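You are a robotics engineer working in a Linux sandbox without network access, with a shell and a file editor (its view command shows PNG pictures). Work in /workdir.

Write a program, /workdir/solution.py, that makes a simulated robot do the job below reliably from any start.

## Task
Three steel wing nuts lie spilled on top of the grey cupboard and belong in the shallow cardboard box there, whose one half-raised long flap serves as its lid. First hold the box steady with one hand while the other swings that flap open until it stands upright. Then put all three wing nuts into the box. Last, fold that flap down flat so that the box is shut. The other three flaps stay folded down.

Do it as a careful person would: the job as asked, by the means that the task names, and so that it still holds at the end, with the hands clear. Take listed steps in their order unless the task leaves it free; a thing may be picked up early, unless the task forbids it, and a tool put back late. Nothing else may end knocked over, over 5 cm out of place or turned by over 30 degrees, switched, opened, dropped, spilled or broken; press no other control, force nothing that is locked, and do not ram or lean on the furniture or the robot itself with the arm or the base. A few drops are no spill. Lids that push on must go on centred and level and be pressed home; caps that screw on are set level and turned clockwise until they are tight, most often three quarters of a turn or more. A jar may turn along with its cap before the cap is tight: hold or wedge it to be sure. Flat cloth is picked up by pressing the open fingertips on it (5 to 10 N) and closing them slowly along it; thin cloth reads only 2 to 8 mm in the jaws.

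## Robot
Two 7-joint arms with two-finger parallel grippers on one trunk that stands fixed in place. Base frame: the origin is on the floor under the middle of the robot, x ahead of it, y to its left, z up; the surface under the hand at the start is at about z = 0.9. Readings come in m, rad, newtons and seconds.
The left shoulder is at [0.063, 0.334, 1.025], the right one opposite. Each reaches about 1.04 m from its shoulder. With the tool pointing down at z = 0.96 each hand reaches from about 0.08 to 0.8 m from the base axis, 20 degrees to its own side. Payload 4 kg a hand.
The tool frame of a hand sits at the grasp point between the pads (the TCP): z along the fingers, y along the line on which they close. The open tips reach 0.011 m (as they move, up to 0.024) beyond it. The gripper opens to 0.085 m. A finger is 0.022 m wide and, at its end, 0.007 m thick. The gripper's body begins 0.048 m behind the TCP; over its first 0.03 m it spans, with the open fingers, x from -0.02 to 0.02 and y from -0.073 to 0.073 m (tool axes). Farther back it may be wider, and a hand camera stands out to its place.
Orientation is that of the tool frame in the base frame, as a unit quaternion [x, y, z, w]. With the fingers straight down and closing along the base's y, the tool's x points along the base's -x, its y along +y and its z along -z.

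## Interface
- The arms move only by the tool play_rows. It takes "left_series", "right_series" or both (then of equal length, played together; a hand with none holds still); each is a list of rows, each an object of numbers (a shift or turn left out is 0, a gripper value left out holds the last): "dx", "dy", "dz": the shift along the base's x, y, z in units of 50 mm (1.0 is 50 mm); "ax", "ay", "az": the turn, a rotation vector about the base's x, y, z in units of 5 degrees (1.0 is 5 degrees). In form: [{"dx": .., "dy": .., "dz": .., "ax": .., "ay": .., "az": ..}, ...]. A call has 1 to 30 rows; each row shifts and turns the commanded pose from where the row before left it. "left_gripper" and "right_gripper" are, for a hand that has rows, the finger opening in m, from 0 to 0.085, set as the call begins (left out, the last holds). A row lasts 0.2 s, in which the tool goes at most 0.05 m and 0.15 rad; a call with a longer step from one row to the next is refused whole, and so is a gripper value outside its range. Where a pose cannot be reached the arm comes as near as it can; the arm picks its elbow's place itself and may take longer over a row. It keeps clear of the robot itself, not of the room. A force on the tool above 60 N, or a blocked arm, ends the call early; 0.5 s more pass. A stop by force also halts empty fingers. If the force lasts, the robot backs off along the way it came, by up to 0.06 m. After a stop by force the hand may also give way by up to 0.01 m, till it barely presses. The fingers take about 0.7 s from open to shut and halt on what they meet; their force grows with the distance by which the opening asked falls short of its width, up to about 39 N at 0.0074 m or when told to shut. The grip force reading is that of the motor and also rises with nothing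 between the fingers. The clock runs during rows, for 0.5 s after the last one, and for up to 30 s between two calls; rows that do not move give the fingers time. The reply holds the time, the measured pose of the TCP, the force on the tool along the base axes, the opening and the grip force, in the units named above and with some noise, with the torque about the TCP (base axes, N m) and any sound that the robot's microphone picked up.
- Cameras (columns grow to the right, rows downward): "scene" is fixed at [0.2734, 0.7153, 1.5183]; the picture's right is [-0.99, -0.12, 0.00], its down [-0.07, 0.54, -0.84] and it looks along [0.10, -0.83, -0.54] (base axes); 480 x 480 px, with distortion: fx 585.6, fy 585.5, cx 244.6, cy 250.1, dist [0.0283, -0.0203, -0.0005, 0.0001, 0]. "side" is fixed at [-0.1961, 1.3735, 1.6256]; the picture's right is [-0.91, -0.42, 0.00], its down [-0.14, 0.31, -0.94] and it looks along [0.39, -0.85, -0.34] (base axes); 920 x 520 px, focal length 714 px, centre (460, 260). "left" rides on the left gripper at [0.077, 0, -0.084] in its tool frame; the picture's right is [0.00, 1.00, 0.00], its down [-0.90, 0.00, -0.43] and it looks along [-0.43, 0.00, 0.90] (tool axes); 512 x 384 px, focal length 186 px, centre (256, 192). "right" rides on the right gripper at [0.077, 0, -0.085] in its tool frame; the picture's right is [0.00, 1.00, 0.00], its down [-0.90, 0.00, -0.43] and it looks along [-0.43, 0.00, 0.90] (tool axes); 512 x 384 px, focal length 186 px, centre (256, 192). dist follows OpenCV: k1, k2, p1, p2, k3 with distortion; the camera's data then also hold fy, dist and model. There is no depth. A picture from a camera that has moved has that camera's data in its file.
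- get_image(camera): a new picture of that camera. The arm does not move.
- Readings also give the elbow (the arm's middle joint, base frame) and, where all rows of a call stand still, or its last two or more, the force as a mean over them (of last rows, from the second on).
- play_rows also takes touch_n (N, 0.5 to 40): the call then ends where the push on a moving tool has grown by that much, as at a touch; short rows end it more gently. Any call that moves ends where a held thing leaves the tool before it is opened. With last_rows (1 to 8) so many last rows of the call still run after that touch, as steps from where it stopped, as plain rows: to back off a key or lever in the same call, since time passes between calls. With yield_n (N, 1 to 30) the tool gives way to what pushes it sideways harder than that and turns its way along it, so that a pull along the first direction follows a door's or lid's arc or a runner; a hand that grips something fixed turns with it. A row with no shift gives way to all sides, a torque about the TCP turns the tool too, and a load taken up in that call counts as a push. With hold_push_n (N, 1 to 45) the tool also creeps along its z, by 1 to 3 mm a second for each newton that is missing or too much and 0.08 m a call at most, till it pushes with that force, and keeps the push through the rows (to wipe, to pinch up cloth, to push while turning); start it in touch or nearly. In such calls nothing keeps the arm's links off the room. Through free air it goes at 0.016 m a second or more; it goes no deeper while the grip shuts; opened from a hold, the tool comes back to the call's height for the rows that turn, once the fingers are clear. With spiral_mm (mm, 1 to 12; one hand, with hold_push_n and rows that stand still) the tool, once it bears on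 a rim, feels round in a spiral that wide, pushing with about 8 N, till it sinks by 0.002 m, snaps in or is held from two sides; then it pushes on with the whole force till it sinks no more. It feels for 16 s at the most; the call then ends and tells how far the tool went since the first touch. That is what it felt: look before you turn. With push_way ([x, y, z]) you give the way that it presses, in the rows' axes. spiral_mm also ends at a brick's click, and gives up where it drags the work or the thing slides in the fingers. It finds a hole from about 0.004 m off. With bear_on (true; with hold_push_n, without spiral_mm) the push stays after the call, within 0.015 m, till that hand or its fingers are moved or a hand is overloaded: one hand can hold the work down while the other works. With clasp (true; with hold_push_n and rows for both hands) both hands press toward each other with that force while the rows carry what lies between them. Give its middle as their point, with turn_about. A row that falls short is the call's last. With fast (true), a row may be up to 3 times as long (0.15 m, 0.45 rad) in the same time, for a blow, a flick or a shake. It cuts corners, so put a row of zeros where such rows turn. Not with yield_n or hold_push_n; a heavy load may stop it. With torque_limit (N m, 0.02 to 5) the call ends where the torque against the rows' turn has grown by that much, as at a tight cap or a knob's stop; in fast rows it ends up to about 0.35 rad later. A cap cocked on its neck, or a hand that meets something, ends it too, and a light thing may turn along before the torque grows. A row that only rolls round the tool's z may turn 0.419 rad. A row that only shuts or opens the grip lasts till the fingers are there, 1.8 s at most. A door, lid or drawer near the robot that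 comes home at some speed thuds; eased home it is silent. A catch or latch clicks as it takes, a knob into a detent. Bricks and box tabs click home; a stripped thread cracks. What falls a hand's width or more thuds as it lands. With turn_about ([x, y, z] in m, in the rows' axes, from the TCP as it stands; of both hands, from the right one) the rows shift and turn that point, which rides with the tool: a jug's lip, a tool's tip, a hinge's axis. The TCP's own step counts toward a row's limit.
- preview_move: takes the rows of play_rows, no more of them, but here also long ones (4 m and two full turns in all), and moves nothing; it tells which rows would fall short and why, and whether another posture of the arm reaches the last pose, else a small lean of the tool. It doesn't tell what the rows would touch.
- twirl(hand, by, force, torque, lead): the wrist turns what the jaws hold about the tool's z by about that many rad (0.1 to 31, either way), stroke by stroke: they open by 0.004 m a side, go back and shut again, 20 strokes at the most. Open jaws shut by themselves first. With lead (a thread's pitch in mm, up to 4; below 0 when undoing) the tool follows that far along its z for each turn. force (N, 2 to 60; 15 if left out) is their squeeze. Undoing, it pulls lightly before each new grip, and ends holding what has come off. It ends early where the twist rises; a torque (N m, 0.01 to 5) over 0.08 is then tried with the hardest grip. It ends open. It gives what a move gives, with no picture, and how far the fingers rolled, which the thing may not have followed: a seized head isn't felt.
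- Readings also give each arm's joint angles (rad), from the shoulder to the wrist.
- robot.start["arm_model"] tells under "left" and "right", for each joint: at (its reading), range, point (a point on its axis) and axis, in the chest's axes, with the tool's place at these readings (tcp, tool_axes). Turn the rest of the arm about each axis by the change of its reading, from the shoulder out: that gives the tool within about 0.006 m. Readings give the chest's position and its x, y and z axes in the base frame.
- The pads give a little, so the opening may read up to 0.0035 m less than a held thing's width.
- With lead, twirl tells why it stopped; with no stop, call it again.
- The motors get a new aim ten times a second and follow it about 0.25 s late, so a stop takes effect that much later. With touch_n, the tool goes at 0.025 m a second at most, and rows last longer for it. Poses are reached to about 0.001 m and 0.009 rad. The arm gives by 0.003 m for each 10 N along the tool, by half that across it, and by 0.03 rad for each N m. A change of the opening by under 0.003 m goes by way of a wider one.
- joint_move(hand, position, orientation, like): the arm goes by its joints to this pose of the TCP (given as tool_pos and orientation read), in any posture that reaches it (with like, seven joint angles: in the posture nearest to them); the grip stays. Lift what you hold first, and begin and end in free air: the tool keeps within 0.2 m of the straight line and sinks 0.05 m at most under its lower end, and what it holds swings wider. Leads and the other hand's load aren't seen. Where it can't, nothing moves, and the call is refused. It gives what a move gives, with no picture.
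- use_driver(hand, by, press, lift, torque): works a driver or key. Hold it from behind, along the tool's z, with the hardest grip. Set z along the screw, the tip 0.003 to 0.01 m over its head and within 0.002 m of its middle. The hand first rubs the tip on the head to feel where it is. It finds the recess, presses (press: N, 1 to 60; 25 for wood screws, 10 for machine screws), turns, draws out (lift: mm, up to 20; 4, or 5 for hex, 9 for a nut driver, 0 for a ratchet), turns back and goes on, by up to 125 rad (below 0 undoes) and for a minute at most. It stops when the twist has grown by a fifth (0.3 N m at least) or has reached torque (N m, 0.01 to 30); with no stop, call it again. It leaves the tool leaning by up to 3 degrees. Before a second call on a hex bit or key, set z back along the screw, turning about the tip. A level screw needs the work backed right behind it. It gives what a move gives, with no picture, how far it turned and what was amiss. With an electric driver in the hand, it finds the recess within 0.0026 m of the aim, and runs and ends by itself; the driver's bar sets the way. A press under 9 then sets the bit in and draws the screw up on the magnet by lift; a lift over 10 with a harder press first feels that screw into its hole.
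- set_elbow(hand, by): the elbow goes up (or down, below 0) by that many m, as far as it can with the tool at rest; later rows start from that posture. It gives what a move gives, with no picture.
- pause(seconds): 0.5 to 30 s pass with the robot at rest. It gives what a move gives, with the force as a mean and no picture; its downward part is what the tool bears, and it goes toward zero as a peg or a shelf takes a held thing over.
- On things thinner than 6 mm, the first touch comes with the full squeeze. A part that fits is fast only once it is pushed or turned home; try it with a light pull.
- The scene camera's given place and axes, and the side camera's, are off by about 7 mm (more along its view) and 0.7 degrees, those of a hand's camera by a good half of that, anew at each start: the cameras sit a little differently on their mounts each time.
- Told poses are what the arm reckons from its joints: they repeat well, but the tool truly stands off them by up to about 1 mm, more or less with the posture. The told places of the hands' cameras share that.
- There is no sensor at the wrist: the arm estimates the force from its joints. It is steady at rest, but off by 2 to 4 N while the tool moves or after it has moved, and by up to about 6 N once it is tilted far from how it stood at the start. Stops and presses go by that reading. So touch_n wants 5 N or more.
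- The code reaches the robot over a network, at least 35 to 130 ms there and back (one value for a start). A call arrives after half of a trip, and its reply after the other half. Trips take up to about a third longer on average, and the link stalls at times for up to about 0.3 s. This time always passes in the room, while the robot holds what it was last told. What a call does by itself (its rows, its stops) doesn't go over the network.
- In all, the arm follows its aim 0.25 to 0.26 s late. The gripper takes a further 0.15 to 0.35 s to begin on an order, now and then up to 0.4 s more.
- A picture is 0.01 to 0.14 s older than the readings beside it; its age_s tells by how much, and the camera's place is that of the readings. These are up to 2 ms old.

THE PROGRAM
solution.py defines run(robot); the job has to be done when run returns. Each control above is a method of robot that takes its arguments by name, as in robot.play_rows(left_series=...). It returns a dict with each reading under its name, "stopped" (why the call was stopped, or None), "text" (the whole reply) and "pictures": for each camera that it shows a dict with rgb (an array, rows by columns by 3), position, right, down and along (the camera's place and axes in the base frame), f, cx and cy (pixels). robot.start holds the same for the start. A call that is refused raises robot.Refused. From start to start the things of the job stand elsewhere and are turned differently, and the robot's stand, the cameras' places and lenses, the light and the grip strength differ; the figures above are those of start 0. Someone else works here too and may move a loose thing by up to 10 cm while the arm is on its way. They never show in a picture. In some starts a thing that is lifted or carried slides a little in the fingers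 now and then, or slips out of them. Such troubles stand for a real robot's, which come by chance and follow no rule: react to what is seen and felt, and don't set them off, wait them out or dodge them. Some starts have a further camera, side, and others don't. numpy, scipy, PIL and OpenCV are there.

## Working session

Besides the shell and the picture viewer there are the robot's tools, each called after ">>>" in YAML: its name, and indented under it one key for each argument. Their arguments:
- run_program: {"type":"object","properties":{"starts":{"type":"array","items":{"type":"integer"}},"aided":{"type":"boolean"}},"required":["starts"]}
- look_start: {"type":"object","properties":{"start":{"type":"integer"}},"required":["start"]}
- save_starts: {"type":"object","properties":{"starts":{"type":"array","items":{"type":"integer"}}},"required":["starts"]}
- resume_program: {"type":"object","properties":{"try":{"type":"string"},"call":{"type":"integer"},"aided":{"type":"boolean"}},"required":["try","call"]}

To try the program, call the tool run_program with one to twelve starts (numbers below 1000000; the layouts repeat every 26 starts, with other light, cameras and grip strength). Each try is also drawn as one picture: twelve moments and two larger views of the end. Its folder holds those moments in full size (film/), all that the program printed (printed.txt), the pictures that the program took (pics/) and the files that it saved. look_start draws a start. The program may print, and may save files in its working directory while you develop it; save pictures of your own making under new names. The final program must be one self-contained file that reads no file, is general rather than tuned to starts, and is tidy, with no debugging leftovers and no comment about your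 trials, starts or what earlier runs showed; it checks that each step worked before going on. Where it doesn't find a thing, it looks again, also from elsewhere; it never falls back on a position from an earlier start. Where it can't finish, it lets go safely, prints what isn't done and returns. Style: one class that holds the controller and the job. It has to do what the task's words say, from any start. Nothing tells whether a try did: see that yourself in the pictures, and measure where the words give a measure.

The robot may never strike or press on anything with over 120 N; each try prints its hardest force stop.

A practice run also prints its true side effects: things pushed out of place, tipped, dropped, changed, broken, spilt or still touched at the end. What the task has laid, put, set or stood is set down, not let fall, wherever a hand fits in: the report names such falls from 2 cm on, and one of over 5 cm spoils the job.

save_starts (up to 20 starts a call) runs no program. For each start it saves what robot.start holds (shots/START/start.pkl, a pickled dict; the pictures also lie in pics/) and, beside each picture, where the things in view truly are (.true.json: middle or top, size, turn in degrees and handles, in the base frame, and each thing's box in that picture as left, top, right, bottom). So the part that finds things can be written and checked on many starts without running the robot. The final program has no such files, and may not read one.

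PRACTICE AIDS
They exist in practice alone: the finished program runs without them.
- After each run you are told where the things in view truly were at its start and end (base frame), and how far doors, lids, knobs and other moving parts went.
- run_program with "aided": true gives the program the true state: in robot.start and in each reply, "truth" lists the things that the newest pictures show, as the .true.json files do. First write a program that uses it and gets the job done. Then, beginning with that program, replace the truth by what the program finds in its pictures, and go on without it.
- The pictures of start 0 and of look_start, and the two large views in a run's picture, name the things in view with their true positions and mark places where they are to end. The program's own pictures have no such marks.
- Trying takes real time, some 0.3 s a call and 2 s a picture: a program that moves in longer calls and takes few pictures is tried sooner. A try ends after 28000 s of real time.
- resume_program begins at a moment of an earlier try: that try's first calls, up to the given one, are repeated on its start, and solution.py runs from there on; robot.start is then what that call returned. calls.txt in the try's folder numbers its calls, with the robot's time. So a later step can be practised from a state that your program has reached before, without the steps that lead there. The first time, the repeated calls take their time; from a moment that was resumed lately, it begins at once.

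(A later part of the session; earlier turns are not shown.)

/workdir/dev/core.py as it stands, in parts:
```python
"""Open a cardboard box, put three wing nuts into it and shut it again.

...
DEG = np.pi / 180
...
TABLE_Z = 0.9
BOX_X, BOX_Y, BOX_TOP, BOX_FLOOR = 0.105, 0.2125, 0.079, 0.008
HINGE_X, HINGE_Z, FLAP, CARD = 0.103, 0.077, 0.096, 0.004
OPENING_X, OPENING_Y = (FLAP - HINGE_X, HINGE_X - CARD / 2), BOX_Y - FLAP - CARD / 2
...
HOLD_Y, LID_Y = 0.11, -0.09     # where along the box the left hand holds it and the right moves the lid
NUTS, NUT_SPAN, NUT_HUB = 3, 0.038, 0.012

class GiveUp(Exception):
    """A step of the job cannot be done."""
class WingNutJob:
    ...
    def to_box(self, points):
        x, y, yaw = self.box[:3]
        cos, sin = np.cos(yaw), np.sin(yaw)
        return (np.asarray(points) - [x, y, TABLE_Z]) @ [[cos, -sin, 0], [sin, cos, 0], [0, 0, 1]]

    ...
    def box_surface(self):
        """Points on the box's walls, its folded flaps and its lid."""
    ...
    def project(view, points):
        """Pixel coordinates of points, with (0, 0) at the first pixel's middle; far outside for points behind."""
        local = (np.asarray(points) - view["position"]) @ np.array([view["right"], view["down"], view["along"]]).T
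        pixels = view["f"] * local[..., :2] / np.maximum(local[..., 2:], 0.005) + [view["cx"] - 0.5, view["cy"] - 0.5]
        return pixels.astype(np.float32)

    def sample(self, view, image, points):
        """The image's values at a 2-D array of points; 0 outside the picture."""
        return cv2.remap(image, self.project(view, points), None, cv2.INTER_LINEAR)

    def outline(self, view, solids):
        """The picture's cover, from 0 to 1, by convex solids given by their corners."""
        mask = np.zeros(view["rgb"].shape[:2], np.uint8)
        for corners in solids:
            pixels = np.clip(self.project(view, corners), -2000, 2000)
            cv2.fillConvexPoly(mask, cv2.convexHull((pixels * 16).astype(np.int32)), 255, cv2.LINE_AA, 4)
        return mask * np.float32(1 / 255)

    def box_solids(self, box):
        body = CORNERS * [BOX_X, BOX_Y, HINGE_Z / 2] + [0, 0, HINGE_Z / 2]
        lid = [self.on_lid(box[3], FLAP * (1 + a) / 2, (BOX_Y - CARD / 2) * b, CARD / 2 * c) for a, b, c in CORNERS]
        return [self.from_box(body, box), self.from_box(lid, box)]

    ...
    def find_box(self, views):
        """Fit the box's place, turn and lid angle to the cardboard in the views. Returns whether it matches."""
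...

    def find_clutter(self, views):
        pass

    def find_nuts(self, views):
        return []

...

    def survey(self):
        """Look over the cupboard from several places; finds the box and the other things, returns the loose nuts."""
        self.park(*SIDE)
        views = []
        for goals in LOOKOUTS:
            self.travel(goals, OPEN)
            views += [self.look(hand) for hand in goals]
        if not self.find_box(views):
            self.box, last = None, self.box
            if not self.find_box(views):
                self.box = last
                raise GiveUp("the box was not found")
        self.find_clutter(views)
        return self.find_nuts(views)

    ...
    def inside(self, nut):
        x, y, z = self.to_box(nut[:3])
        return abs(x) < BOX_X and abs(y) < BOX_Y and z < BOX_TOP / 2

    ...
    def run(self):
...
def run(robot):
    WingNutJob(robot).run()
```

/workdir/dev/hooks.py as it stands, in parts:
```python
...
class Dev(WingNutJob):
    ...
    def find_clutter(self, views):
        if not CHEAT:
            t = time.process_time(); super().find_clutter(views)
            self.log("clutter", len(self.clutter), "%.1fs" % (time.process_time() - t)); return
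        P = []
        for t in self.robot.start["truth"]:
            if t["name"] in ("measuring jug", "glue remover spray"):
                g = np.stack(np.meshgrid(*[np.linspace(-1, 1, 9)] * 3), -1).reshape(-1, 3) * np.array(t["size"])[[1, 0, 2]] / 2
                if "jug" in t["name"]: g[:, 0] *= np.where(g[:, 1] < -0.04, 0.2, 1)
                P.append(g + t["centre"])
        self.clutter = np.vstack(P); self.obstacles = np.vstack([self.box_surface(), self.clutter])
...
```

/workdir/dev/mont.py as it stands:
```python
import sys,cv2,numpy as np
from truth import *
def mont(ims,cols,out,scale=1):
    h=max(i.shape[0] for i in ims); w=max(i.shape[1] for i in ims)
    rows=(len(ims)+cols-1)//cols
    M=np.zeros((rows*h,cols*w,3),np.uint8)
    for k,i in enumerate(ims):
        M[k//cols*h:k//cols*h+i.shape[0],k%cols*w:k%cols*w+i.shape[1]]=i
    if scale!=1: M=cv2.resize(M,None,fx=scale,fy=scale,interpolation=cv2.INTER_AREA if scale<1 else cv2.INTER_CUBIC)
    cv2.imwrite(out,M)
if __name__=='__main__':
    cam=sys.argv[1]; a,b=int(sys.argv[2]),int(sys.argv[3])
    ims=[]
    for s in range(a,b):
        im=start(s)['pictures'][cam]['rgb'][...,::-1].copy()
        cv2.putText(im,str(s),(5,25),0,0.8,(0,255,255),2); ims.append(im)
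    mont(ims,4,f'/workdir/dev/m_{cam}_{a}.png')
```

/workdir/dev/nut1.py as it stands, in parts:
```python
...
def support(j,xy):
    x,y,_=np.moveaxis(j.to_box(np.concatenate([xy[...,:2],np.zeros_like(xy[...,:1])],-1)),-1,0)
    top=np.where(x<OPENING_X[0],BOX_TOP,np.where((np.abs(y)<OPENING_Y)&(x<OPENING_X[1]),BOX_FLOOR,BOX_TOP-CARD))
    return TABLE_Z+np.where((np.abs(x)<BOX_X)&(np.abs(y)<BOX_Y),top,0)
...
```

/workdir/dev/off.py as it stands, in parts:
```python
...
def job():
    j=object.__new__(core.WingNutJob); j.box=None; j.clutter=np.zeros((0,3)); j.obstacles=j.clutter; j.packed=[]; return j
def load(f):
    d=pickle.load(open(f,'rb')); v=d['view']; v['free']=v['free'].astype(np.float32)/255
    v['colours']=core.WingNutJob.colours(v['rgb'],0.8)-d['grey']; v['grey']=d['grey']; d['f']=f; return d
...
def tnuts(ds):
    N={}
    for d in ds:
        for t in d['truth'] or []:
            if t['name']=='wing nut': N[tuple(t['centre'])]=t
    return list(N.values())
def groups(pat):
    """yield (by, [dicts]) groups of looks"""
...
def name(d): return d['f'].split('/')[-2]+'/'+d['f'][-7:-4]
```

View /workdir/dev/a.png

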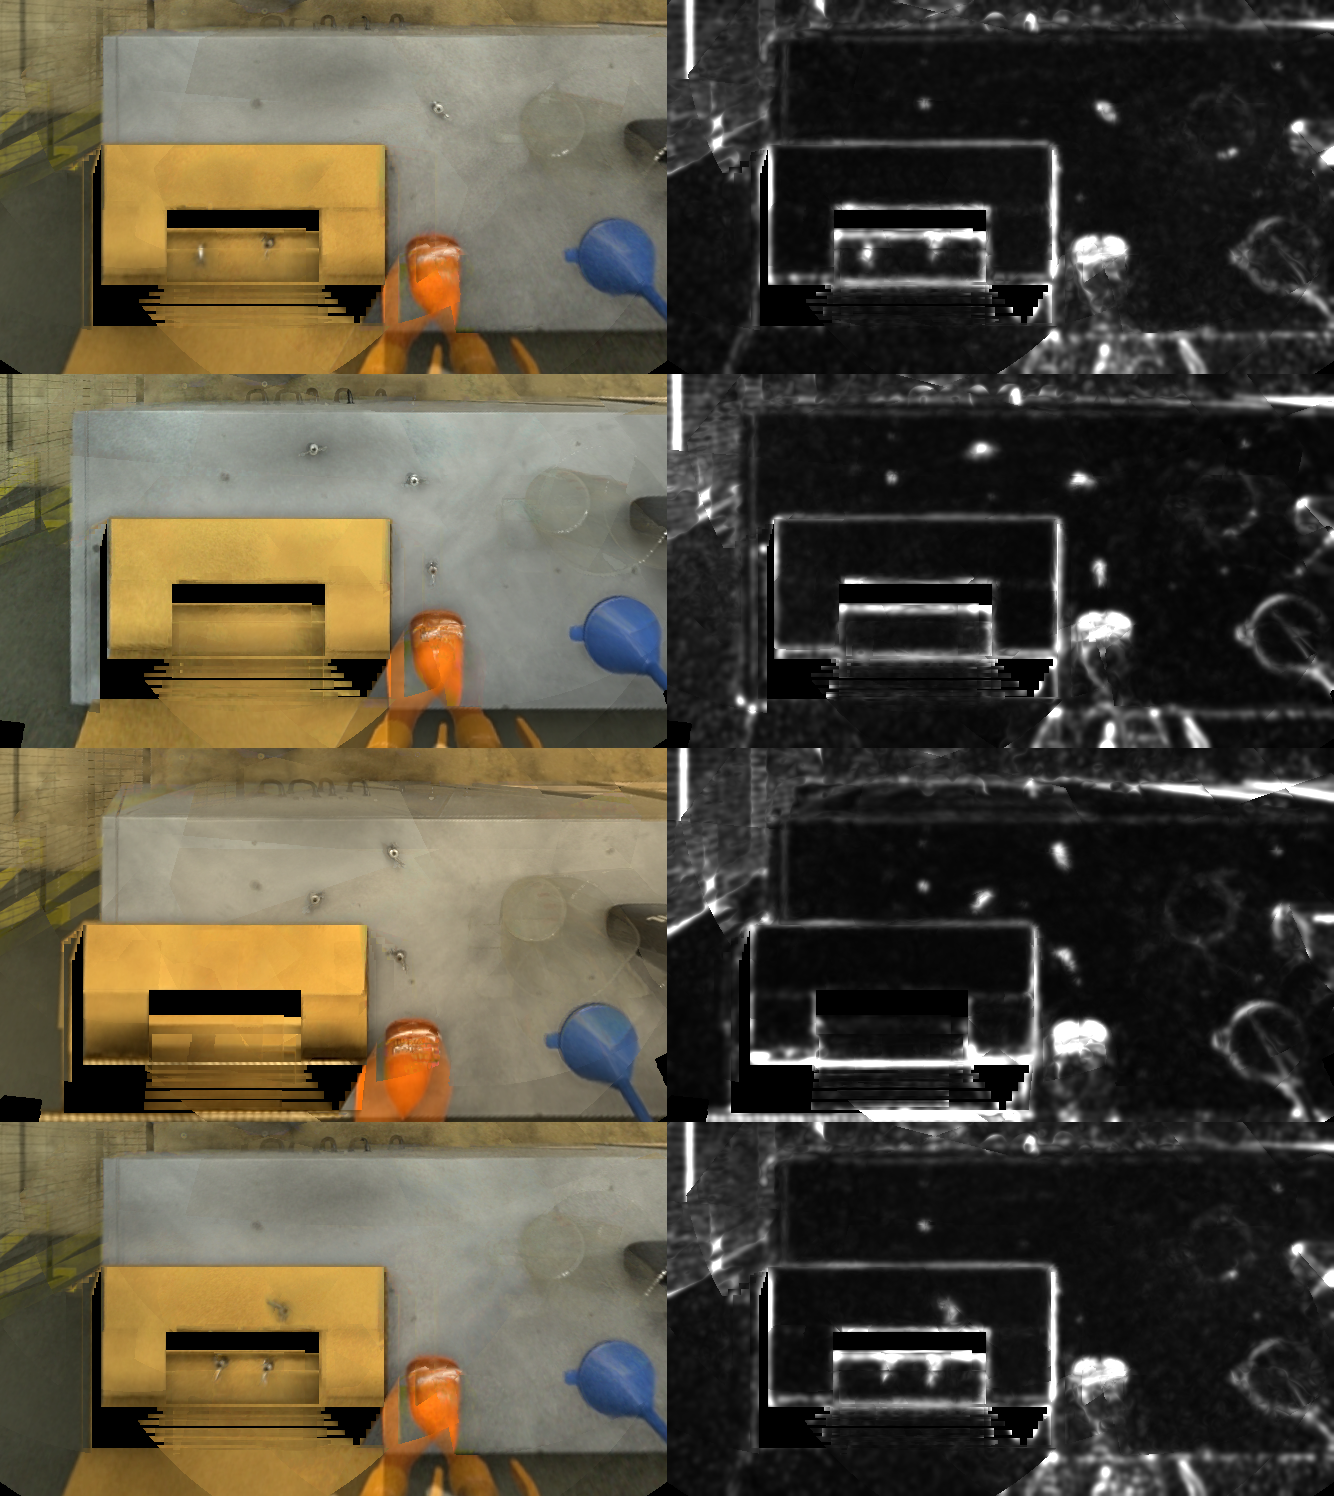

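```bash
cd /workdir/dev; python3 - <<'E'
s=open('core.py').read()
a=s.index("    def find_nuts(self"); b=s.index("    def survey(self")
s=s[:a]+'''    def support(self, points):
        """The height of the surface that a nut at these places would lie on: cupboard, flap or box floor."""
        x, y, _ = np.moveaxis(self.to_box(points), -1, 0)
        opening = (x > OPENING_X[0]) & (x < OPENING_X[1]) & (np.abs(y) < OPENING_Y)
        top = np.where(opening, BOX_FLOOR, np.where(x > OPENING_X[0], BOX_TOP - CARD, BOX_TOP))
        return TABLE_Z + top * ((np.abs(x) < BOX_X) & (np.abs(y) < BOX_Y))

    def steel(self, view, points):
        """How much each point stands out from its surface as steel does; NaN where the view does not show it."""
        size = int(view["f"] * 0.034 / (view["position"][2] - TABLE_Z)) | 1
        ground = cv2.medianBlur(np.uint8(np.clip(view["colours"] * 60 + 128.5, 0, 255)), size) / np.float32(60) - 128 / 60
        bright, yellow, red = np.moveaxis(ground, -1, 0)
        change = view["colours"] - ground
        grey = (np.abs(yellow) < 0.2) & (np.abs(red) < 0.1) & (bright > -1)
        brown = (yellow > 0.3) & (red > 0.15 * yellow) & (red < 0.45 * yellow + 0.1)
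        on_cupboard = np.where(grey, np.abs(change[..., 0]) * (np.abs(change[..., 1]) < 0.25), np.nan)
        on_box = np.where(brown, np.maximum(-change[..., 1], 0) * 0.6 / np.maximum(yellow, 0.5), np.nan)
        contrast = np.minimum(np.where(points[..., 2] < TABLE_Z + NUT_MIDDLE + 0.001,
                                       self.sample(view, on_cupboard, points), self.sample(view, on_box, points)), 0.5)
        ray = view["position"] - points
        ray /= ray[..., 2:]
        seen = (self.sample(view, view["free"], points) > 0.99) & (np.linalg.norm(ray[..., :2], axis=-1) < 1.3)
        for share in (0.3, 0.6, 1):
            passing = points + ray * share * np.maximum(TABLE_Z + BOX_TOP - CARD - 0.001 - points[..., 2:], 0)
            seen &= passing[..., 2] > self.support(passing)
        return np.where(seen, contrast, np.nan)

    @staticmethod
    def nut_pattern(yaw):
        """A filter that answers to a hub with two wings in this direction, and not to lines or rough patches."""
        x, y = np.mgrid[-26:27, -26:27] * MAP_STEP
        along, across = np.abs(x * np.cos(yaw) + y * np.sin(yaw)), np.abs(y * np.cos(yaw) - x * np.sin(yaw))
        nut = np.exp(-(along / 0.019) ** 4 - (across / 0.004) ** 2) + np.exp(-(np.hypot(x, y) / 0.007) ** 4)
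        beyond = (along > 0.028) & (along < 0.039) & (across < 0.005)
        beside = (along < 0.025) & (across > 0.014) & (across < 0.022)
        return np.float32(nut / nut.sum() - 0.5 * beyond / beyond.sum() - 0.7 * beside / beside.sum())

    def find_nuts(self, views, least=0.03):
        """The nuts in the views, the clearest first, each as [x, y, z under it, wing direction]."""
        points = np.stack(np.meshgrid(np.arange(*AREA[0], MAP_STEP), np.arange(*AREA[1], MAP_STEP), 0.0, indexing="ij"), -1)[:, :, 0]
        points[..., 2] = self.support(points) + NUT_MIDDLE
        contrasts = np.sort([self.steel(view, points) for view in views], axis=0)
        count = np.isfinite(contrasts).sum(0)
        seen = count >= min(len(views), 2)
        contrast = np.where(seen, np.nansum(contrasts, 0) / np.maximum(count, 1), 0).astype(np.float32)
        yaws = np.arange(-90, 90, 7.5) * DEG
        answers = np.array([cv2.filter2D(contrast, -1, self.nut_pattern(yaw)) for yaw in yaws])
        score = answers.max(0) * (cv2.blur(np.float32(seen), (13, 13)) > 0.8)
        self.debug = contrast, score
        nuts = []
        while len(nuts) < 8 and score.max() > least:
            peak = np.unravel_index(score.argmax(), score.shape)
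            nuts.append(np.r_[points[peak] - [0, 0, NUT_MIDDLE], yaws[answers[(slice(None), *peak)].argmax()], score.max()])
            score = score * (np.linalg.norm(points[..., :2] - nuts[-1][:2], axis=-1) > 0.024)
        return nuts

    def measure_nut(self, view, nut):
        return None

'''+s[b:]
s=s.replace("NUTS, NUT_SPAN, NUT_HUB = 3, 0.038, 0.012","NUTS, NUT_SPAN, NUT_HUB, NUT_MIDDLE = 3, 0.038, 0.012, 0.009\nAREA, MAP_STEP = [(0.22, 0.82), (-0.5, 0.5)], 0.0015     # where things are looked for, and how finely")
open('core.py','w').write(s)
E
cat > nut2.py <<'E'
from off import *
import collections
from multiprocessing import Pool
pat=sys.argv[1]
def work(run):
  R=[]
  for by,g in groups(run.split('/')[-1]):
    if by not in('survey','pick','look_into_box','place'): continue
    j=job(); j.box=g[0]['box']
    if by=='survey':
        j.find_box([d['view'] for d in g])
        if j.box[3]>20*DEG: continue
    N=j.find_nuts([d['view'] for d in g]); T=tnuts(g); used=set()
    h=g[0]['view']['hand']
    for t in T:
        c=np.array(t['centre']); 
        if c[2]>1.0: continue
        kind='in' if 0.914<c[2]<0.95 else 'top' if c[2]>0.95 else 'table'
        if by=='pick' and np.linalg.norm(c[:2]-g[0]['poses'][h][:2])>0.04: kind+='-other'
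        if by in('look_into_box','place') and kind!='in': kind+='-other'
        if t['tilt']>20: kind+='-tilt'
        d=[np.linalg.norm(n[:2]-c[:2]) for n in N]
        if d and min(d)<0.015:
            k=int(np.argmin(d)); used.add(k); n=N[k]
            R.append((by,kind,n[4],min(d)*1e3,abs((n[3]/DEG-t['yaw']+90)%180-90),name(g[0]),c))
        else: R.append((by,kind,0,np.nan,np.nan,name(g[0]),c))
    F=[n for k,n in enumerate(N) if k not in used]
    if by in('look_into_box','place'): F=[n for n in F if j.inside(n)]
    if by=='pick': F=[n for n in F if np.linalg.norm(n[:2]-g[0]['poses'][h][:2])<0.13]
    R.append((by,'false',F[0][4] if F else 0,len(F),0,name(g[0]),F[0][:3] if F else None))
  return R
if __name__=='__main__':
  R=sum(Pool(8).map(work,sorted(glob.glob('/workdir/runs/'+pat))),[])
  D=collections.defaultdict(list)
  for r in R: D[r[:2]].append(r[2:])
  for k,v in sorted(D.items()):
    s=np.array([x[0] for x in v]); v.sort(key=lambda x:x[0],reverse=k[1]=='false')
    print(k,len(v),'score',np.percentile(s,[0,10,50,90,100]),'err %.1f/%.1f yaw %.0f/%.0f'%(np.nanmean([x[1] for x in v]+[np.nan]),np.nanmax([x[1] for x in v]+[0]),np.nanmean([x[2] for x in v]+[np.nan]),np.nanmax([x[2] for x in v]+[0])))
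    if 'other' not in k[1] and k!=('survey','in'):
      for x in v[:3]: print('       %.3f'%x[0],x[3],x[4])
E
nproc; time python3 nut2.py '00[67]_*' 2>/dev/null
```

```text
2
('look_into_box', 'false') 12 score [0.039 0.061 0.078 0.089 0.1  ] err 2.5/5.0 yaw 0/0
       0.100 007_start22/023 [ 0.759 -0.08   0.908]
       0.089 007_start22/021 [ 0.754 -0.18   0.908]
       0.085 007_start9/023 [ 0.601 -0.189  0.908]
('look_into_box', 'in') 21 score [0.236 0.244 0.255 0.268 0.293] err 2.1/3.5 yaw 3/5
       0.236 007_start9/023 [ 0.575 -0.225  0.918]
       0.236 007_start22/019 [ 0.731 -0.18   0.918]
       0.244 007_start22/023 [ 0.735 -0.13   0.918]
('look_into_box', 'table-other') 12 score [0. 0. 0. 0. 0.] err nan/0.0 yaw nan/0
('look_into_box', 'top-other-tilt') 3 score [0.193 0.194 0.2   0.204 0.205] err 10.7/10.7 yaw 50/50
('pick', 'false') 63 score [0.049 0.081 0.122 0.268 0.427] err 3.3/7.0 yaw 0/0
       0.427 007_start9/020 [ 0.282 -0.057  0.9  ]
       0.411 007_start2/020 [ 0.256 -0.062  0.9  ]
       0.400 007_start22/020 [ 0.346 -0.081  0.9  ]
('pick', 'in') 5 score [0.228 0.229 0.23  0.238 0.239] err 1.1/1.1 yaw 2/2
       0.228 006_start9/024 [ 0.57  -0.153  0.918]
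       0.229 006_start9/020 [ 0.57  -0.153  0.918]
       0.230 006_start9/023 [ 0.57  -0.153  0.918]
('pick', 'in-other') 56 score [0. 0. 0. 0. 0.] err nan/0.0 yaw nan/0
('pick', 'in-other-tilt') 2 score [0. 0. 0. 0. 0.] err nan/0.0 yaw nan/0
('pick', 'table') 58 score [0.13  0.155 0.186 0.23  0.288] err 3.3/11.3 yaw 7/22
       0.130 006_start9/068 [ 0.338 -0.076  0.91 ]
       0.135 006_start11/022 [0.533 0.199 0.91 ]
       0.136 006_start9/084 [ 0.338 -0.076  0.91 ]
('pick', 'table-other') 66 score [0.    0.    0.162 0.266 0.373] err 3.1/9.5 yaw 7/39
('pick', 'top-other-tilt') 2 score [0. 0. 0. 0. 0.] err nan/0.0 yaw nan/0
('place', 'false') 16 score [0.    0.075 0.094 0.112 0.127] err 3.8/5.0 yaw 0/0
       0.127 006_start11/031 [ 0.64  -0.078  0.908]
       0.113 006_start22/039 [ 0.759 -0.078  0.908]
       0.112 006_start0/027 [ 0.628 -0.053  0.908]
('place', 'in') 28 score [0.    0.193 0.222 0.267 0.311] err 2.5/10.7 yaw 2/24
       0.000 006_start0/046 [ 0.607 -0.051  0.918]
       0.185 006_start15/023 [ 0.661 -0.153  0.918]
       0.193 006_start13/023 [ 0.727 -0.14   0.918]
('place', 'in-tilt') 1 score [0. 0. 0. 0. 0.] err nan/0.0 yaw nan/0
       0.000 006_start0/046 [ 0.624 -0.149  0.918]
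('place', 'table-other') 17 score [0. 0. 0. 0. 0.] err nan/0.0 yaw nan/0
('place', 'top-other-tilt') 1 score [0.259 0.259 0.259 0.259 0.259] err 5.4/5.4 yaw 16/16
('survey', 'false') 31 score [0.146 0.158 0.192 0.239 0.338] err 5.0/6.0 yaw 0/0
       0.338 006_start13/011 [0.796 0.249 0.9  ]
       0.305 006_start11/023 [ 0.723 -0.338  0.9  ]
       0.298 006_start11/011 [ 0.723 -0.338  0.9  ]
('survey', 'in') 31 score [0.    0.167 0.196 0.225 0.239] err 5.0/14.9 yaw 7/30
('survey', 'in-tilt') 4 score [0.16  0.171 0.221 0.262 0.27 ] err 3.2/5.0 yaw 4/8
       0.160 006_start0/054 [ 0.624 -0.149  0.918]
       0.197 006_start0/047 [ 0.624 -0.149  0.918]
       0.245 006_start0/038 [ 0.624 -0.149  0.918]
('survey', 'table') 48 score [0.142 0.149 0.174 0.192 0.205] err 2.5/5.7 yaw 6/21
       0.142 006_start0/019 [0.388 0.123 0.91 ]
       0.143 006_start15/011 [0.465 0.023 0.91 ]
       0.145 006_start15/011 [0.551 0.149 0.91 ]
('survey', 'top-tilt') 10 score [0.15  0.153 0.157 0.184 0.195] err 8.3/9.1 yaw 22/24
       0.150 007_start0/024 [ 0.526 -0.031  0.984]
       0.153 007_start0/052 [ 0.526 -0.031  0.984]
       0.154 007_start0/073 [ 0.526 -0.031  0.984]
real	0m40.238s
user	1m10.470s
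sys	0m1.673s
```

```bash
cd /workdir/dev; cat > nut3.py <<'E'
from off import *
from multiprocessing import Pool
pat=sys.argv[1]; th=float(sys.argv[2])
def work(run):
  R=[]
  for by,g in groups(run.split('/')[-1]):
    if by not in('survey','pick','look_into_box','place'): continue
    j=job(); j.box=g[0]['box']
    if by=='survey':
        j.find_box([d['view'] for d in g])
        if j.box[3]>20*DEG: continue
    h=g[0]['view']['hand']
    N=j.find_nuts([d['view'] for d in g]); T=tnuts(g)
    for n in N:
        if n[4]<th or any(np.linalg.norm(n[:2]-t['centre'][:2])<0.015 for t in T): continue
        if by in('look_into_box','place') and not j.inside(n): continue
        if by=='pick' and np.linalg.norm(n[:2]-g[0]['poses'][h][:2])>0.13: continue
        v=min((d['view'] for d in g),key=lambda v:np.linalg.norm(v['position'][:2]-n[:2]))
        P=n[:3]+np.stack(np.meshgrid(np.arange(-40,40)*MAP_STEP,np.arange(-40,40)*MAP_STEP,0.009,indexing='ij'),-1)[:,:,0]
        a=np.clip(j.sample(v,v['rgb'],P)[...,::-1]*1.6,0,255).astype(np.uint8)
        c=np.pad(j.debug[0],40); i,k=int(round((n[0]-AREA[0][0])/MAP_STEP)),int(round((n[1]-AREA[1][0])/MAP_STEP))
        b=cv2.cvtColor(np.clip(c[i:i+80,k:k+80]*600,0,255).astype(np.uint8),cv2.COLOR_GRAY2BGR)
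        im=cv2.resize(np.hstack([a,b]),None,fx=1.5,fy=1.5); cv2.putText(im,'%s %.2f %s'%(by[:4],n[4],name(g[0]).replace('_start',' ')),(2,12),0,.42,(0,255,255)); cv2.putText(im,'%.2f %.2f'%tuple(n[:2]),(2,115),0,.42,(0,255,255))
        R.append((by,n[4],run,np.round(n[:2]/0.03),im))
  return R
if __name__=='__main__':
  R=sum(Pool(2).map(work,sorted(glob.glob('/workdir/runs/'+pat))),[])
  R.sort(key=lambda r:(r[0],-r[1])); U={}
  for r in R: U.setdefault((r[0],r[2],tuple(r[3])),r)
  print(len(R),len(U)); ims=[]
  for by in('survey','pick','look_into_box','place'): ims+=[r[4] for r in U.values() if r[0]==by][:24]
  mont(ims,6,'a.png')
E
time python3 nut3.py '00[67]_*' 0.1 2>/dev/null
```

```text
249 135
real	0m34.966s
user	1m3.999s
sys	0m0.816s
```

View /workdir/dev/a.png

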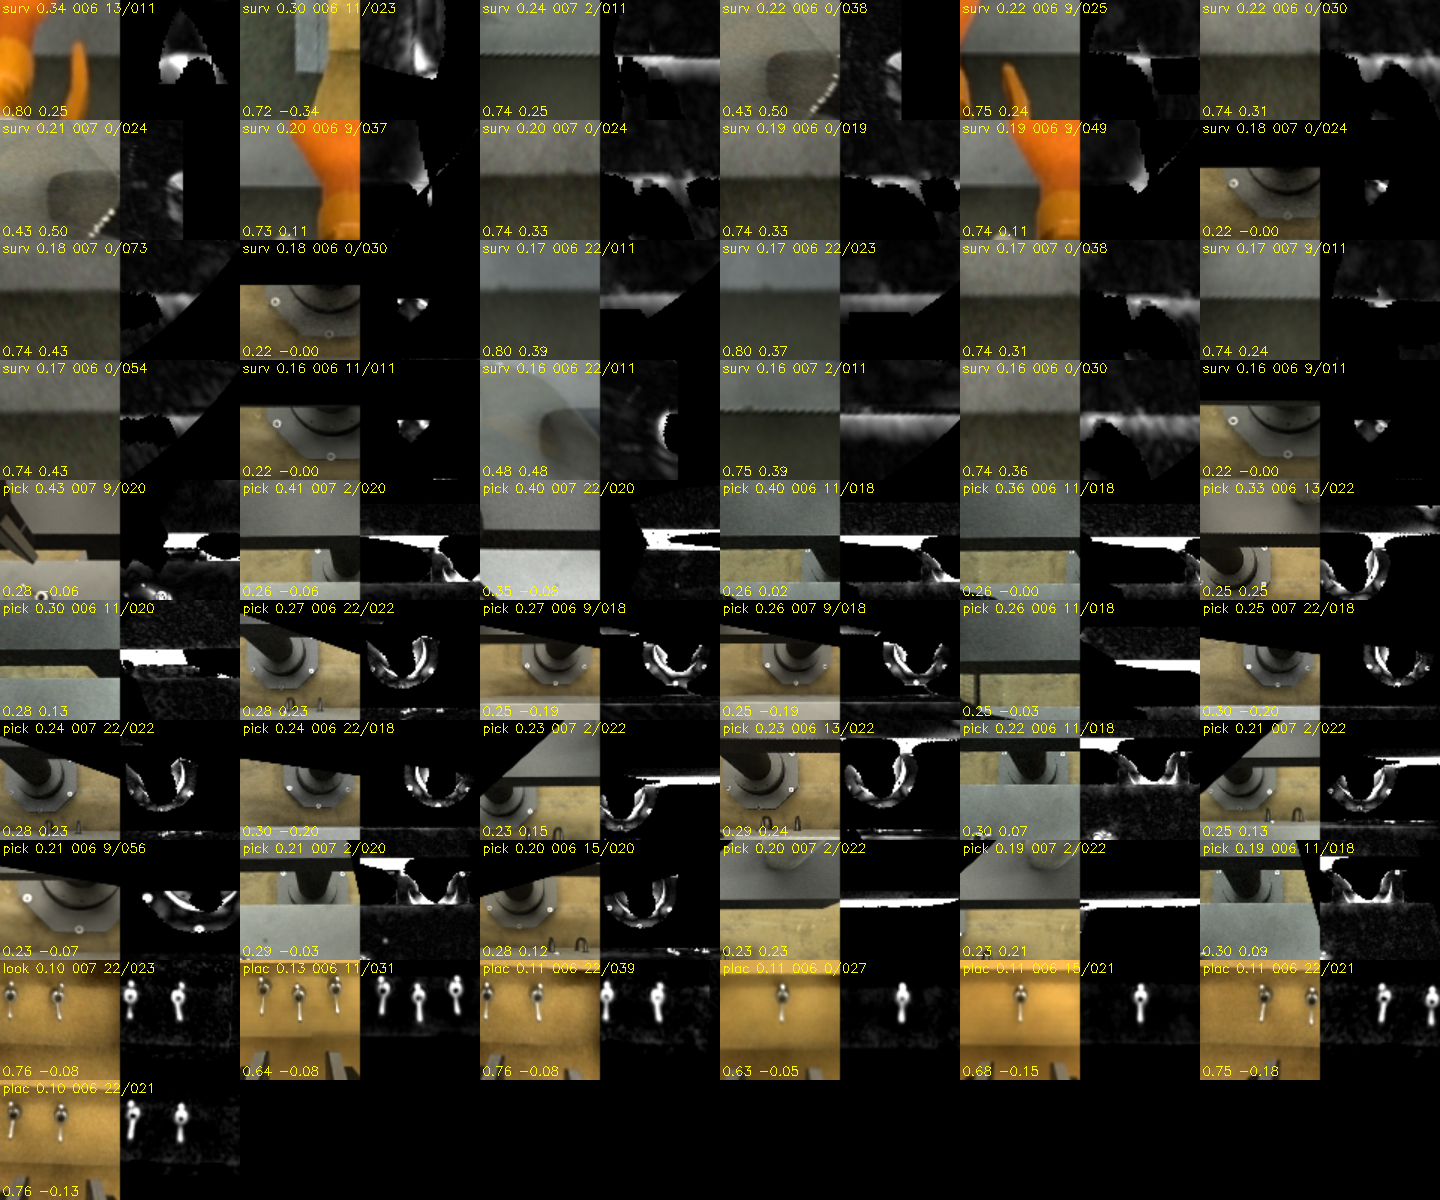

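```bash
cd /workdir/dev; cat > t4.py <<'E'
from off import *
ims=[]
for run in ['006_start0','006_start11','006_start13','006_start15','007_start22','007_start2']:
    for n in (11,15,16):
        d=load(f'/workdir/runs/{run}/v{n:03d}.pkl'); v=d['view']
        c=cv2.GaussianBlur(v['colours'],(0,0),2)
        im=np.clip(np.dstack([128+c[...,0]*100,128+c[...,1]*900,128+c[...,2]*900]),0,255).astype(np.uint8)
        y=cv2.applyColorMap(np.clip(128+c[...,1]*800,0,255).astype(np.uint8),cv2.COLORMAP_TURBO)
        ims.append(y[:270])
mont(ims,3,'a.png')
E
python3 t4.py
```

```text
(no output)
```

View /workdir/dev/a.png

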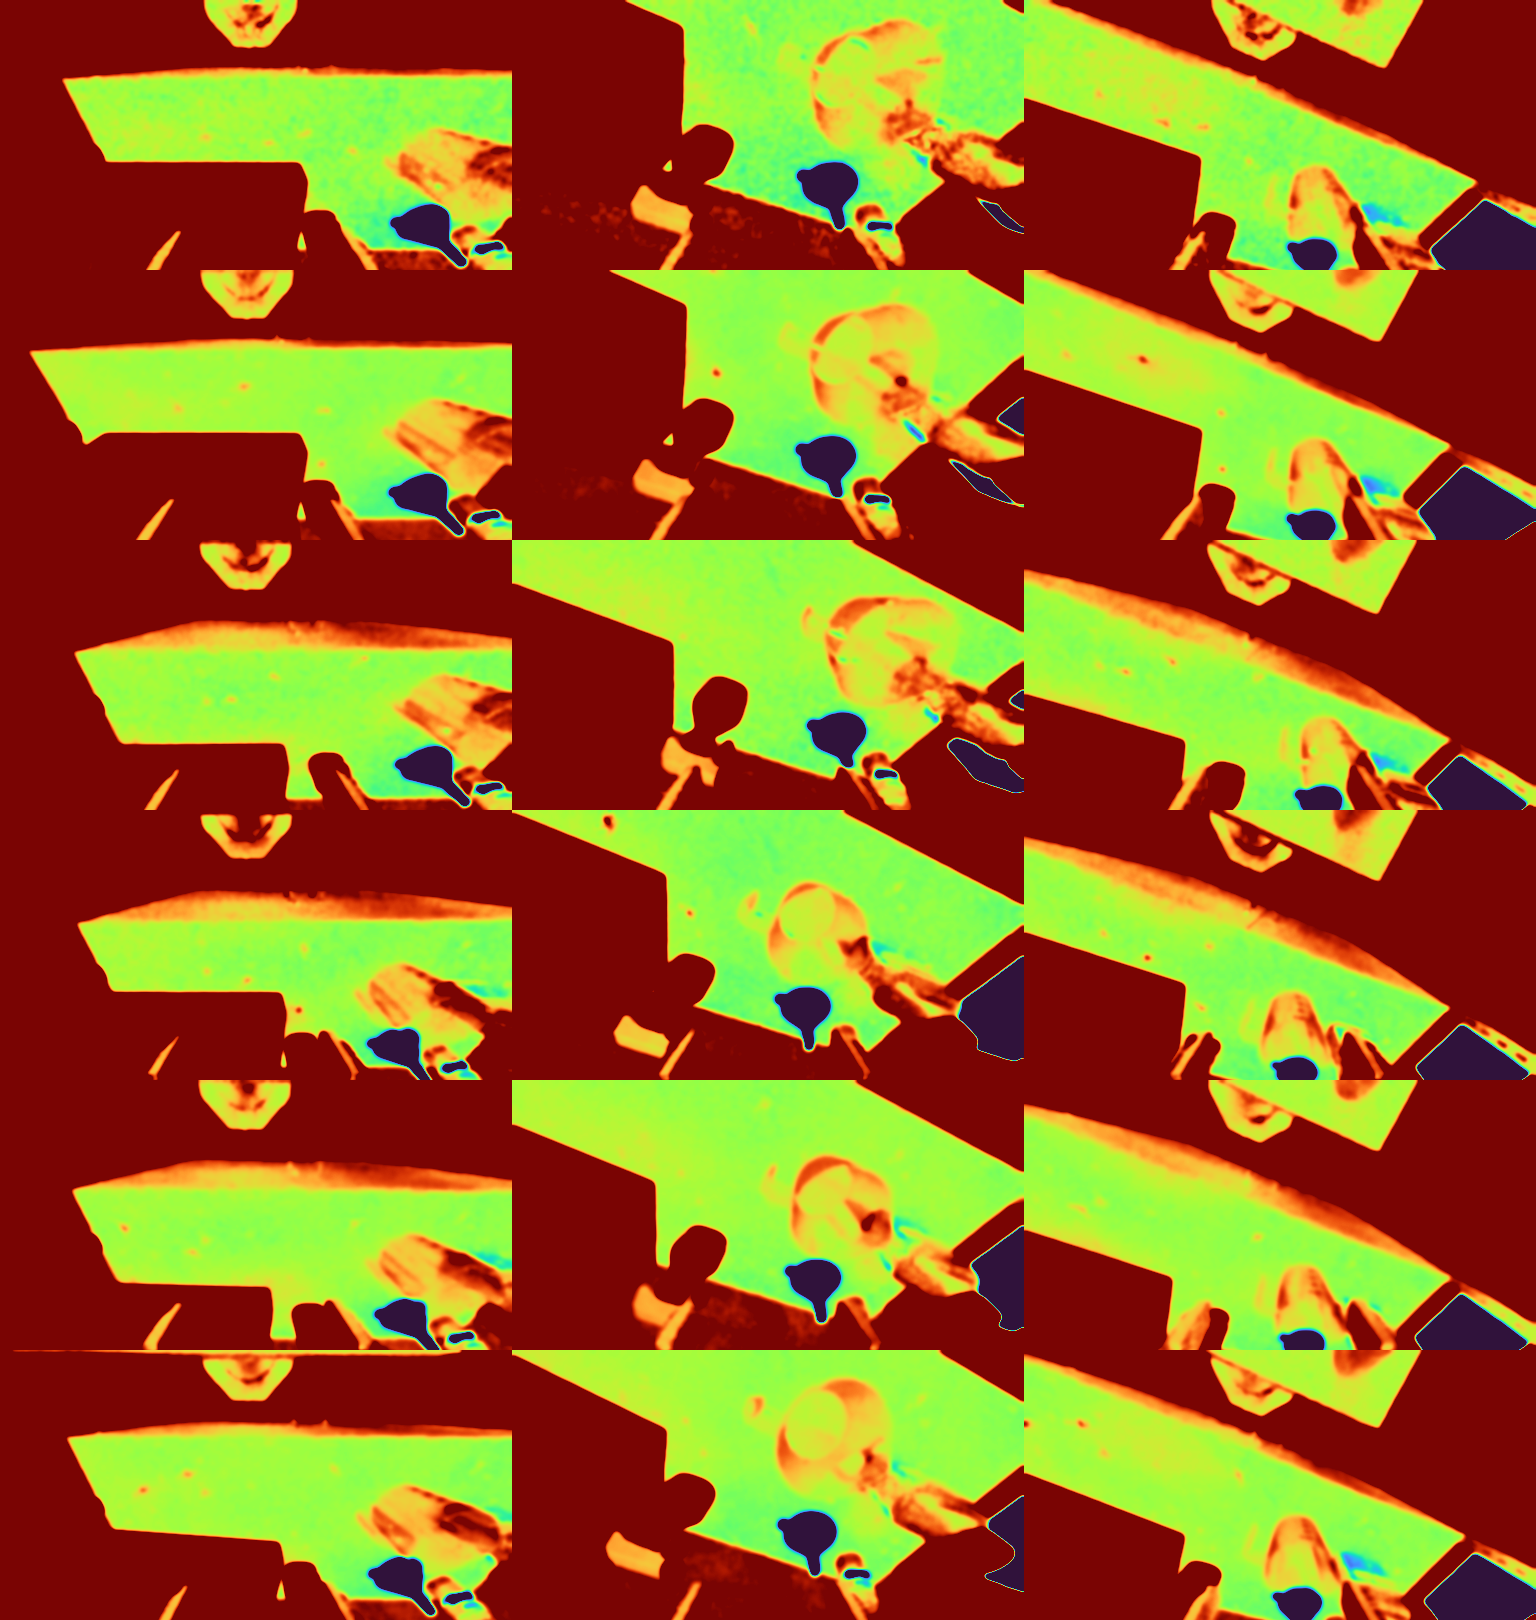

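```bash
cd /workdir/dev; python3 - <<'E'
s=open('core.py').read()
a=s.index("    def find_clutter(self"); b=s.index("    def support(self")
s=s[:a]+'''    @staticmethod
    def bare(view):
        """Per pixel: 1 where the cupboard's top shows with nothing before it, not even the tint of clear plastic."""
        bright, yellow, red = np.moveaxis(cv2.GaussianBlur(view["colours"], (0, 0), 1.5), -1, 0)
        grey = (bright > -0.6) & (np.abs(yellow) < 0.07) & (np.abs(red) < 0.04) & (view["free"] > 0.99)
        v, u = np.indices(grey.shape) / grey.shape[1]
        terms, plain = np.dstack([u ** 0, u, v, u * u, u * v, v * v]), grey
        for limit in (0.02, 0.012, 0.008, 0.008):
            tint = yellow - terms @ np.linalg.lstsq(terms[plain][::7], yellow[plain][::7], rcond=None)[0]
            plain = grey & (tint < limit) & (tint > -0.03)
        return cv2.erode(np.float32(grey & (tint < 0.015)), np.ones((3, 3)))

    def find_clutter(self, views):
        """Find the edges of the cupboard's top and the room that other things, and the wall behind, take up."""
        cells = self.grid(0.01)[:, :, None] + np.arange(0.005, 0.25, 0.01)[:, None] * [0, 0, 1]
        flat = cells.reshape(len(cells), -1, 3)
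        clear = sum(self.sample(view, self.bare(view), flat) > 0.5 for view in views).reshape(cells.shape[:3])
        patches, _ = ndimage.label(clear[..., 0] >= 2)
        if not patches.any():
            raise GiveUp("the cupboard was not found")
        top = cells[patches == np.bincount(patches[patches > 0]).argmax(), 0]
        self.top = top.min(0)[:2], top.max(0)[:2]
        beside_box = (np.abs(self.to_box(cells)[..., :2]) > [BOX_X + 0.015, BOX_Y + 0.015]).any(-1)
        on_top = ((cells[..., :2] > self.top[0] + 0.015) & (cells[..., :2] < self.top[1] - 0.015)).all(-1)
        taken = (clear == 0) & beside_box & on_top & (self.to_box(cells)[..., 0] < BOX_X + (self.to_box(cells)[..., 1] > BOX_Y))
        feet = ndimage.binary_opening(taken[..., :4].all(-1), np.ones((3, 3)))
        taken &= (ndimage.distance_transform_edt(~feet) <= 6)[..., None]
        taken = ndimage.binary_propagation(taken & feet[..., None] & (cells[..., 2] < TABLE_Z + 0.04), np.ones((3, 3, 3)), taken)
        self.feet = cells[feet, 0]
        wall = cells[0, ::2, ::2].reshape(-1, 3) * [0, 1, 1.0] + [self.top[1][0] + 0.01, 0, 0]
        self.clutter = np.vstack([cells[taken & ~ndimage.binary_erosion(taken)], wall])
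        self.obstacles = np.vstack([self.box_surface(), self.clutter])
        self.debug = cells, taken, feet, clear

    @staticmethod
    def grid(step):
        """Points that far apart on the plane of the cupboard's top."""
        x, y = np.meshgrid(np.arange(*AREA[0], step), np.arange(*AREA[1], step), indexing="ij")
        return np.dstack([x, y, np.full_like(x, TABLE_Z)])

'''+s[b:]
s=s.replace("[(0.22, 0.82), (-0.5, 0.5)]","[(0.2, 0.9), (-0.5, 0.6)]")
open('core.py','w').write(s)
E
cat > clut.py <<'E'
from off import *
ims=[]; seen=set()
for by,g in groups(sys.argv[1]):
    run=name(g[0]).split('/')[0]
    if by!='survey' or run in seen or name(g[0]).endswith('001'): continue
    seen.add(run); j=job(); j.box=g[0]['box']; V=[d['view'] for d in g]; j.find_box(V)
    t=time.time(); j.find_clutter(V); print(run,j.top,len(j.clutter),time.time()-t)
    cells,taken,feet,clear=j.debug
    h=(taken*np.arange(1,26)).max(2); K=6
    im=cv2.applyColorMap((h*10).astype(np.uint8),cv2.COLORMAP_TURBO); im[h==0]=(60,60,60); im[(h==0)&(clear[...,0]>=2)]=(130,130,130)
    im=cv2.resize(im,None,fx=K,fy=K,interpolation=cv2.INTER_NEAREST)
    px=lambda x,y:(int(((y-AREA[1][0])/.01+.5)*K),int(((x-AREA[0][0])/.01+.5)*K))
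    for x,y,_ in j.feet: cv2.circle(im,px(x,y),1,(0,0,0),-1)
    T={(t['name'],str(t.get('centre'))):t for d in g for t in d['truth'] or []}
    for t in T.values():
        if t['name'] in('measuring jug','glue remover spray','funnel','gear oil bottle','wing nut'):
            c=t['centre']; s=np.array(t['size'])/2
            if t['name']=='wing nut': cv2.circle(im,px(*c[:2]),6,(0,0,255),1)
            else: cv2.rectangle(im,px(c[0]-s[1],c[1]-s[0]),px(c[0]+s[1],c[1]+s[0]),(255,255,255),1)
    cv2.putText(im,run,(5,15),0,.5,(0,255,255)); ims.append(im[:400,330:])
    ims[-1]=ims[-1].copy(); cv2.putText(ims[-1],run,(5,15),0,.5,(0,255,255))
mont(ims,5,'a.png')
E
python3 clut.py '00[67]_*'
```

```text
006_start0 (array([ 0.3 , -0.29]), array([0.72, 0.59])) 8416 0.17437958717346191
006_start11 (array([ 0.3 , -0.33]), array([0.73, 0.59])) 7896 0.15677618980407715
006_start13 (array([ 0.35, -0.29]), array([0.78, 0.59])) 7715 0.1567859649658203
006_start15 (array([ 0.35, -0.29]), array([0.78, 0.59])) 8729 0.14294075965881348
006_start22 (array([ 0.35, -0.29]), array([0.78, 0.59])) 8577 0.1442873477935791
006_start9 (array([ 0.3 , -0.33]), array([0.73, 0.59])) 9098 0.15535807609558105
007_start0 (array([ 0.3 , -0.29]), array([0.73, 0.59])) 8444 0.1279914379119873
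007_start2 (array([ 0.3 , -0.29]), array([0.73, 0.59])) 8772 0.14432406425476074
007_start22 (array([ 0.35, -0.29]), array([0.78, 0.59])) 8506 0.1430373191833496
007_start9 (array([ 0.3 , -0.33]), array([0.73, 0.59])) 9102 0.1437225341796875
```

View /workdir/dev/a.png

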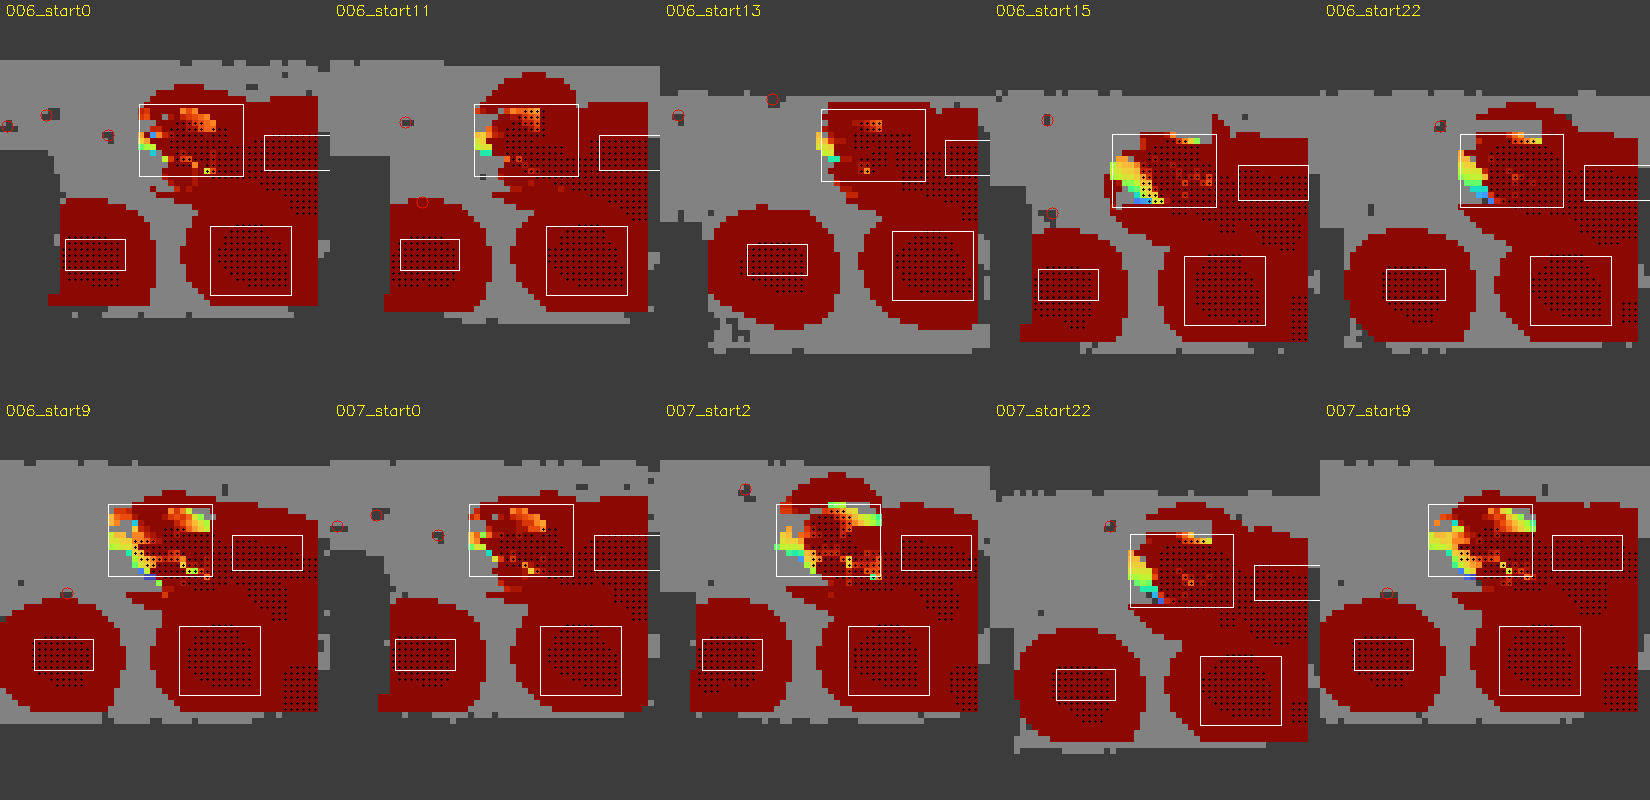

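```bash
cd /workdir/dev; python3 - <<'E'
s=open('core.py').read()
a=s.index("    def find_clutter(self"); b=s.index("    @staticmethod\n    def grid(")
s=s[:a]+'''    def on_top(self, points, margin):
        """Whether points lie over the cupboard's top, that far from its edges."""
        return ((points[..., :2] > self.top[0] + margin) & (points[..., :2] < self.top[1] - margin)).all(-1)

    def find_clutter(self, views):
        """Find the edges of the cupboard's top and the room that the other things and the wall behind take up."""
        cells = self.grid(0.01)[:, :, None] + np.arange(0.005, 0.24, 0.01)[:, None] * [0, 0, 1]
        clear = sum(self.sample(view, self.bare(view), cells) > 0.5 for view in views)
        patches, _ = ndimage.label(clear[..., 0] >= 2)
        if not patches.any():
            raise GiveUp("the cupboard was not found")
        top = cells[patches == np.bincount(patches[patches > 0]).argmax(), 0, :2]
        self.top = top.min(0) - 0.005, top.max(0) + 0.005
        hiding = 0
        for view in views:
            ray = cells - view["position"]
            behind = view["position"] + ray * (TABLE_Z - view["position"][2]) / ray[..., 2:]
            in_sight = view["free"] * (1 - cv2.dilate(self.outline(view, self.box_solids(self.box)), np.ones((9, 9))))
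            hiding = hiding + (self.on_top(behind, 0) & (self.sample(view, in_sight, cells) > 0.99))
        beside_box = (np.abs(self.to_box(cells)[..., :2]) > [BOX_X + 0.01, BOX_Y + 0.01]).any(-1)
        taken = (clear == 0) & beside_box & self.on_top(cells, 0.015)
        feet = ndimage.binary_opening(taken[..., :4].all(-1) & (hiding[..., 0] > 0), np.ones((3, 3)))
        gap = ndimage.distance_transform_edt(~feet)[..., None]
        taken &= (gap <= 1) | (gap <= 6) & (hiding >= 3)
        taken = ndimage.binary_propagation(taken & (gap == 0) & (cells[..., 2] < TABLE_Z + 0.04), np.ones((3, 3, 3)), taken)
        wall = cells[0, ::2, ::2].reshape(-1, 3) * [0, 1, 1] + [self.top[1][0] + 0.01, 0, 0]
        self.clutter = np.vstack([cells[taken & ~ndimage.binary_erosion(taken)], wall])
        self.obstacles = np.vstack([self.box_surface(), self.clutter])
        self.feet = cells[feet, 0]
        self.debug = cells, taken, feet, clear

'''+s[b:]
s=s.replace('''        """The image's values at a 2-D array of points; 0 outside the picture."""
        return cv2.remap(image, self.project(view, points), None, cv2.INTER_LINEAR)''','''        """The image's values at an array of points; 0 outside the picture."""
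        pixels = self.project(view, points).reshape(len(points), -1, 2)
        return cv2.remap(image, pixels, None, cv2.INTER_LINEAR).reshape(points.shape[:-1] + image.shape[2:])''')
open('core.py','w').write(s)
E
sed -i 's/np.arange(1,26)/np.arange(1,taken.shape[2]+1)/' clut.py; python3 clut.py '00[67]_*'
```

```text
006_start0 (array([ 0.295, -0.295]), array([0.725, 0.595])) 5857 0.2403733730316162
006_start11 (array([ 0.295, -0.335]), array([0.735, 0.595])) 5556 0.22785592079162598
006_start13 (array([ 0.345, -0.295]), array([0.785, 0.595])) 5246 0.2249605655670166
006_start15 (array([ 0.345, -0.295]), array([0.785, 0.595])) 6826 0.2125101089477539
006_start22 (array([ 0.345, -0.295]), array([0.785, 0.595])) 6266 0.22583723068237305
006_start9 (array([ 0.295, -0.335]), array([0.735, 0.595])) 6689 0.23471760749816895
007_start0 (array([ 0.295, -0.295]), array([0.735, 0.595])) 5873 0.23018240928649902
007_start2 (array([ 0.295, -0.295]), array([0.735, 0.595])) 6474 0.22710514068603516
007_start22 (array([ 0.345, -0.295]), array([0.785, 0.595])) 6223 0.23235487937927246
007_start9 (array([ 0.295, -0.335]), array([0.735, 0.595])) 6669 0.2569270133972168
```

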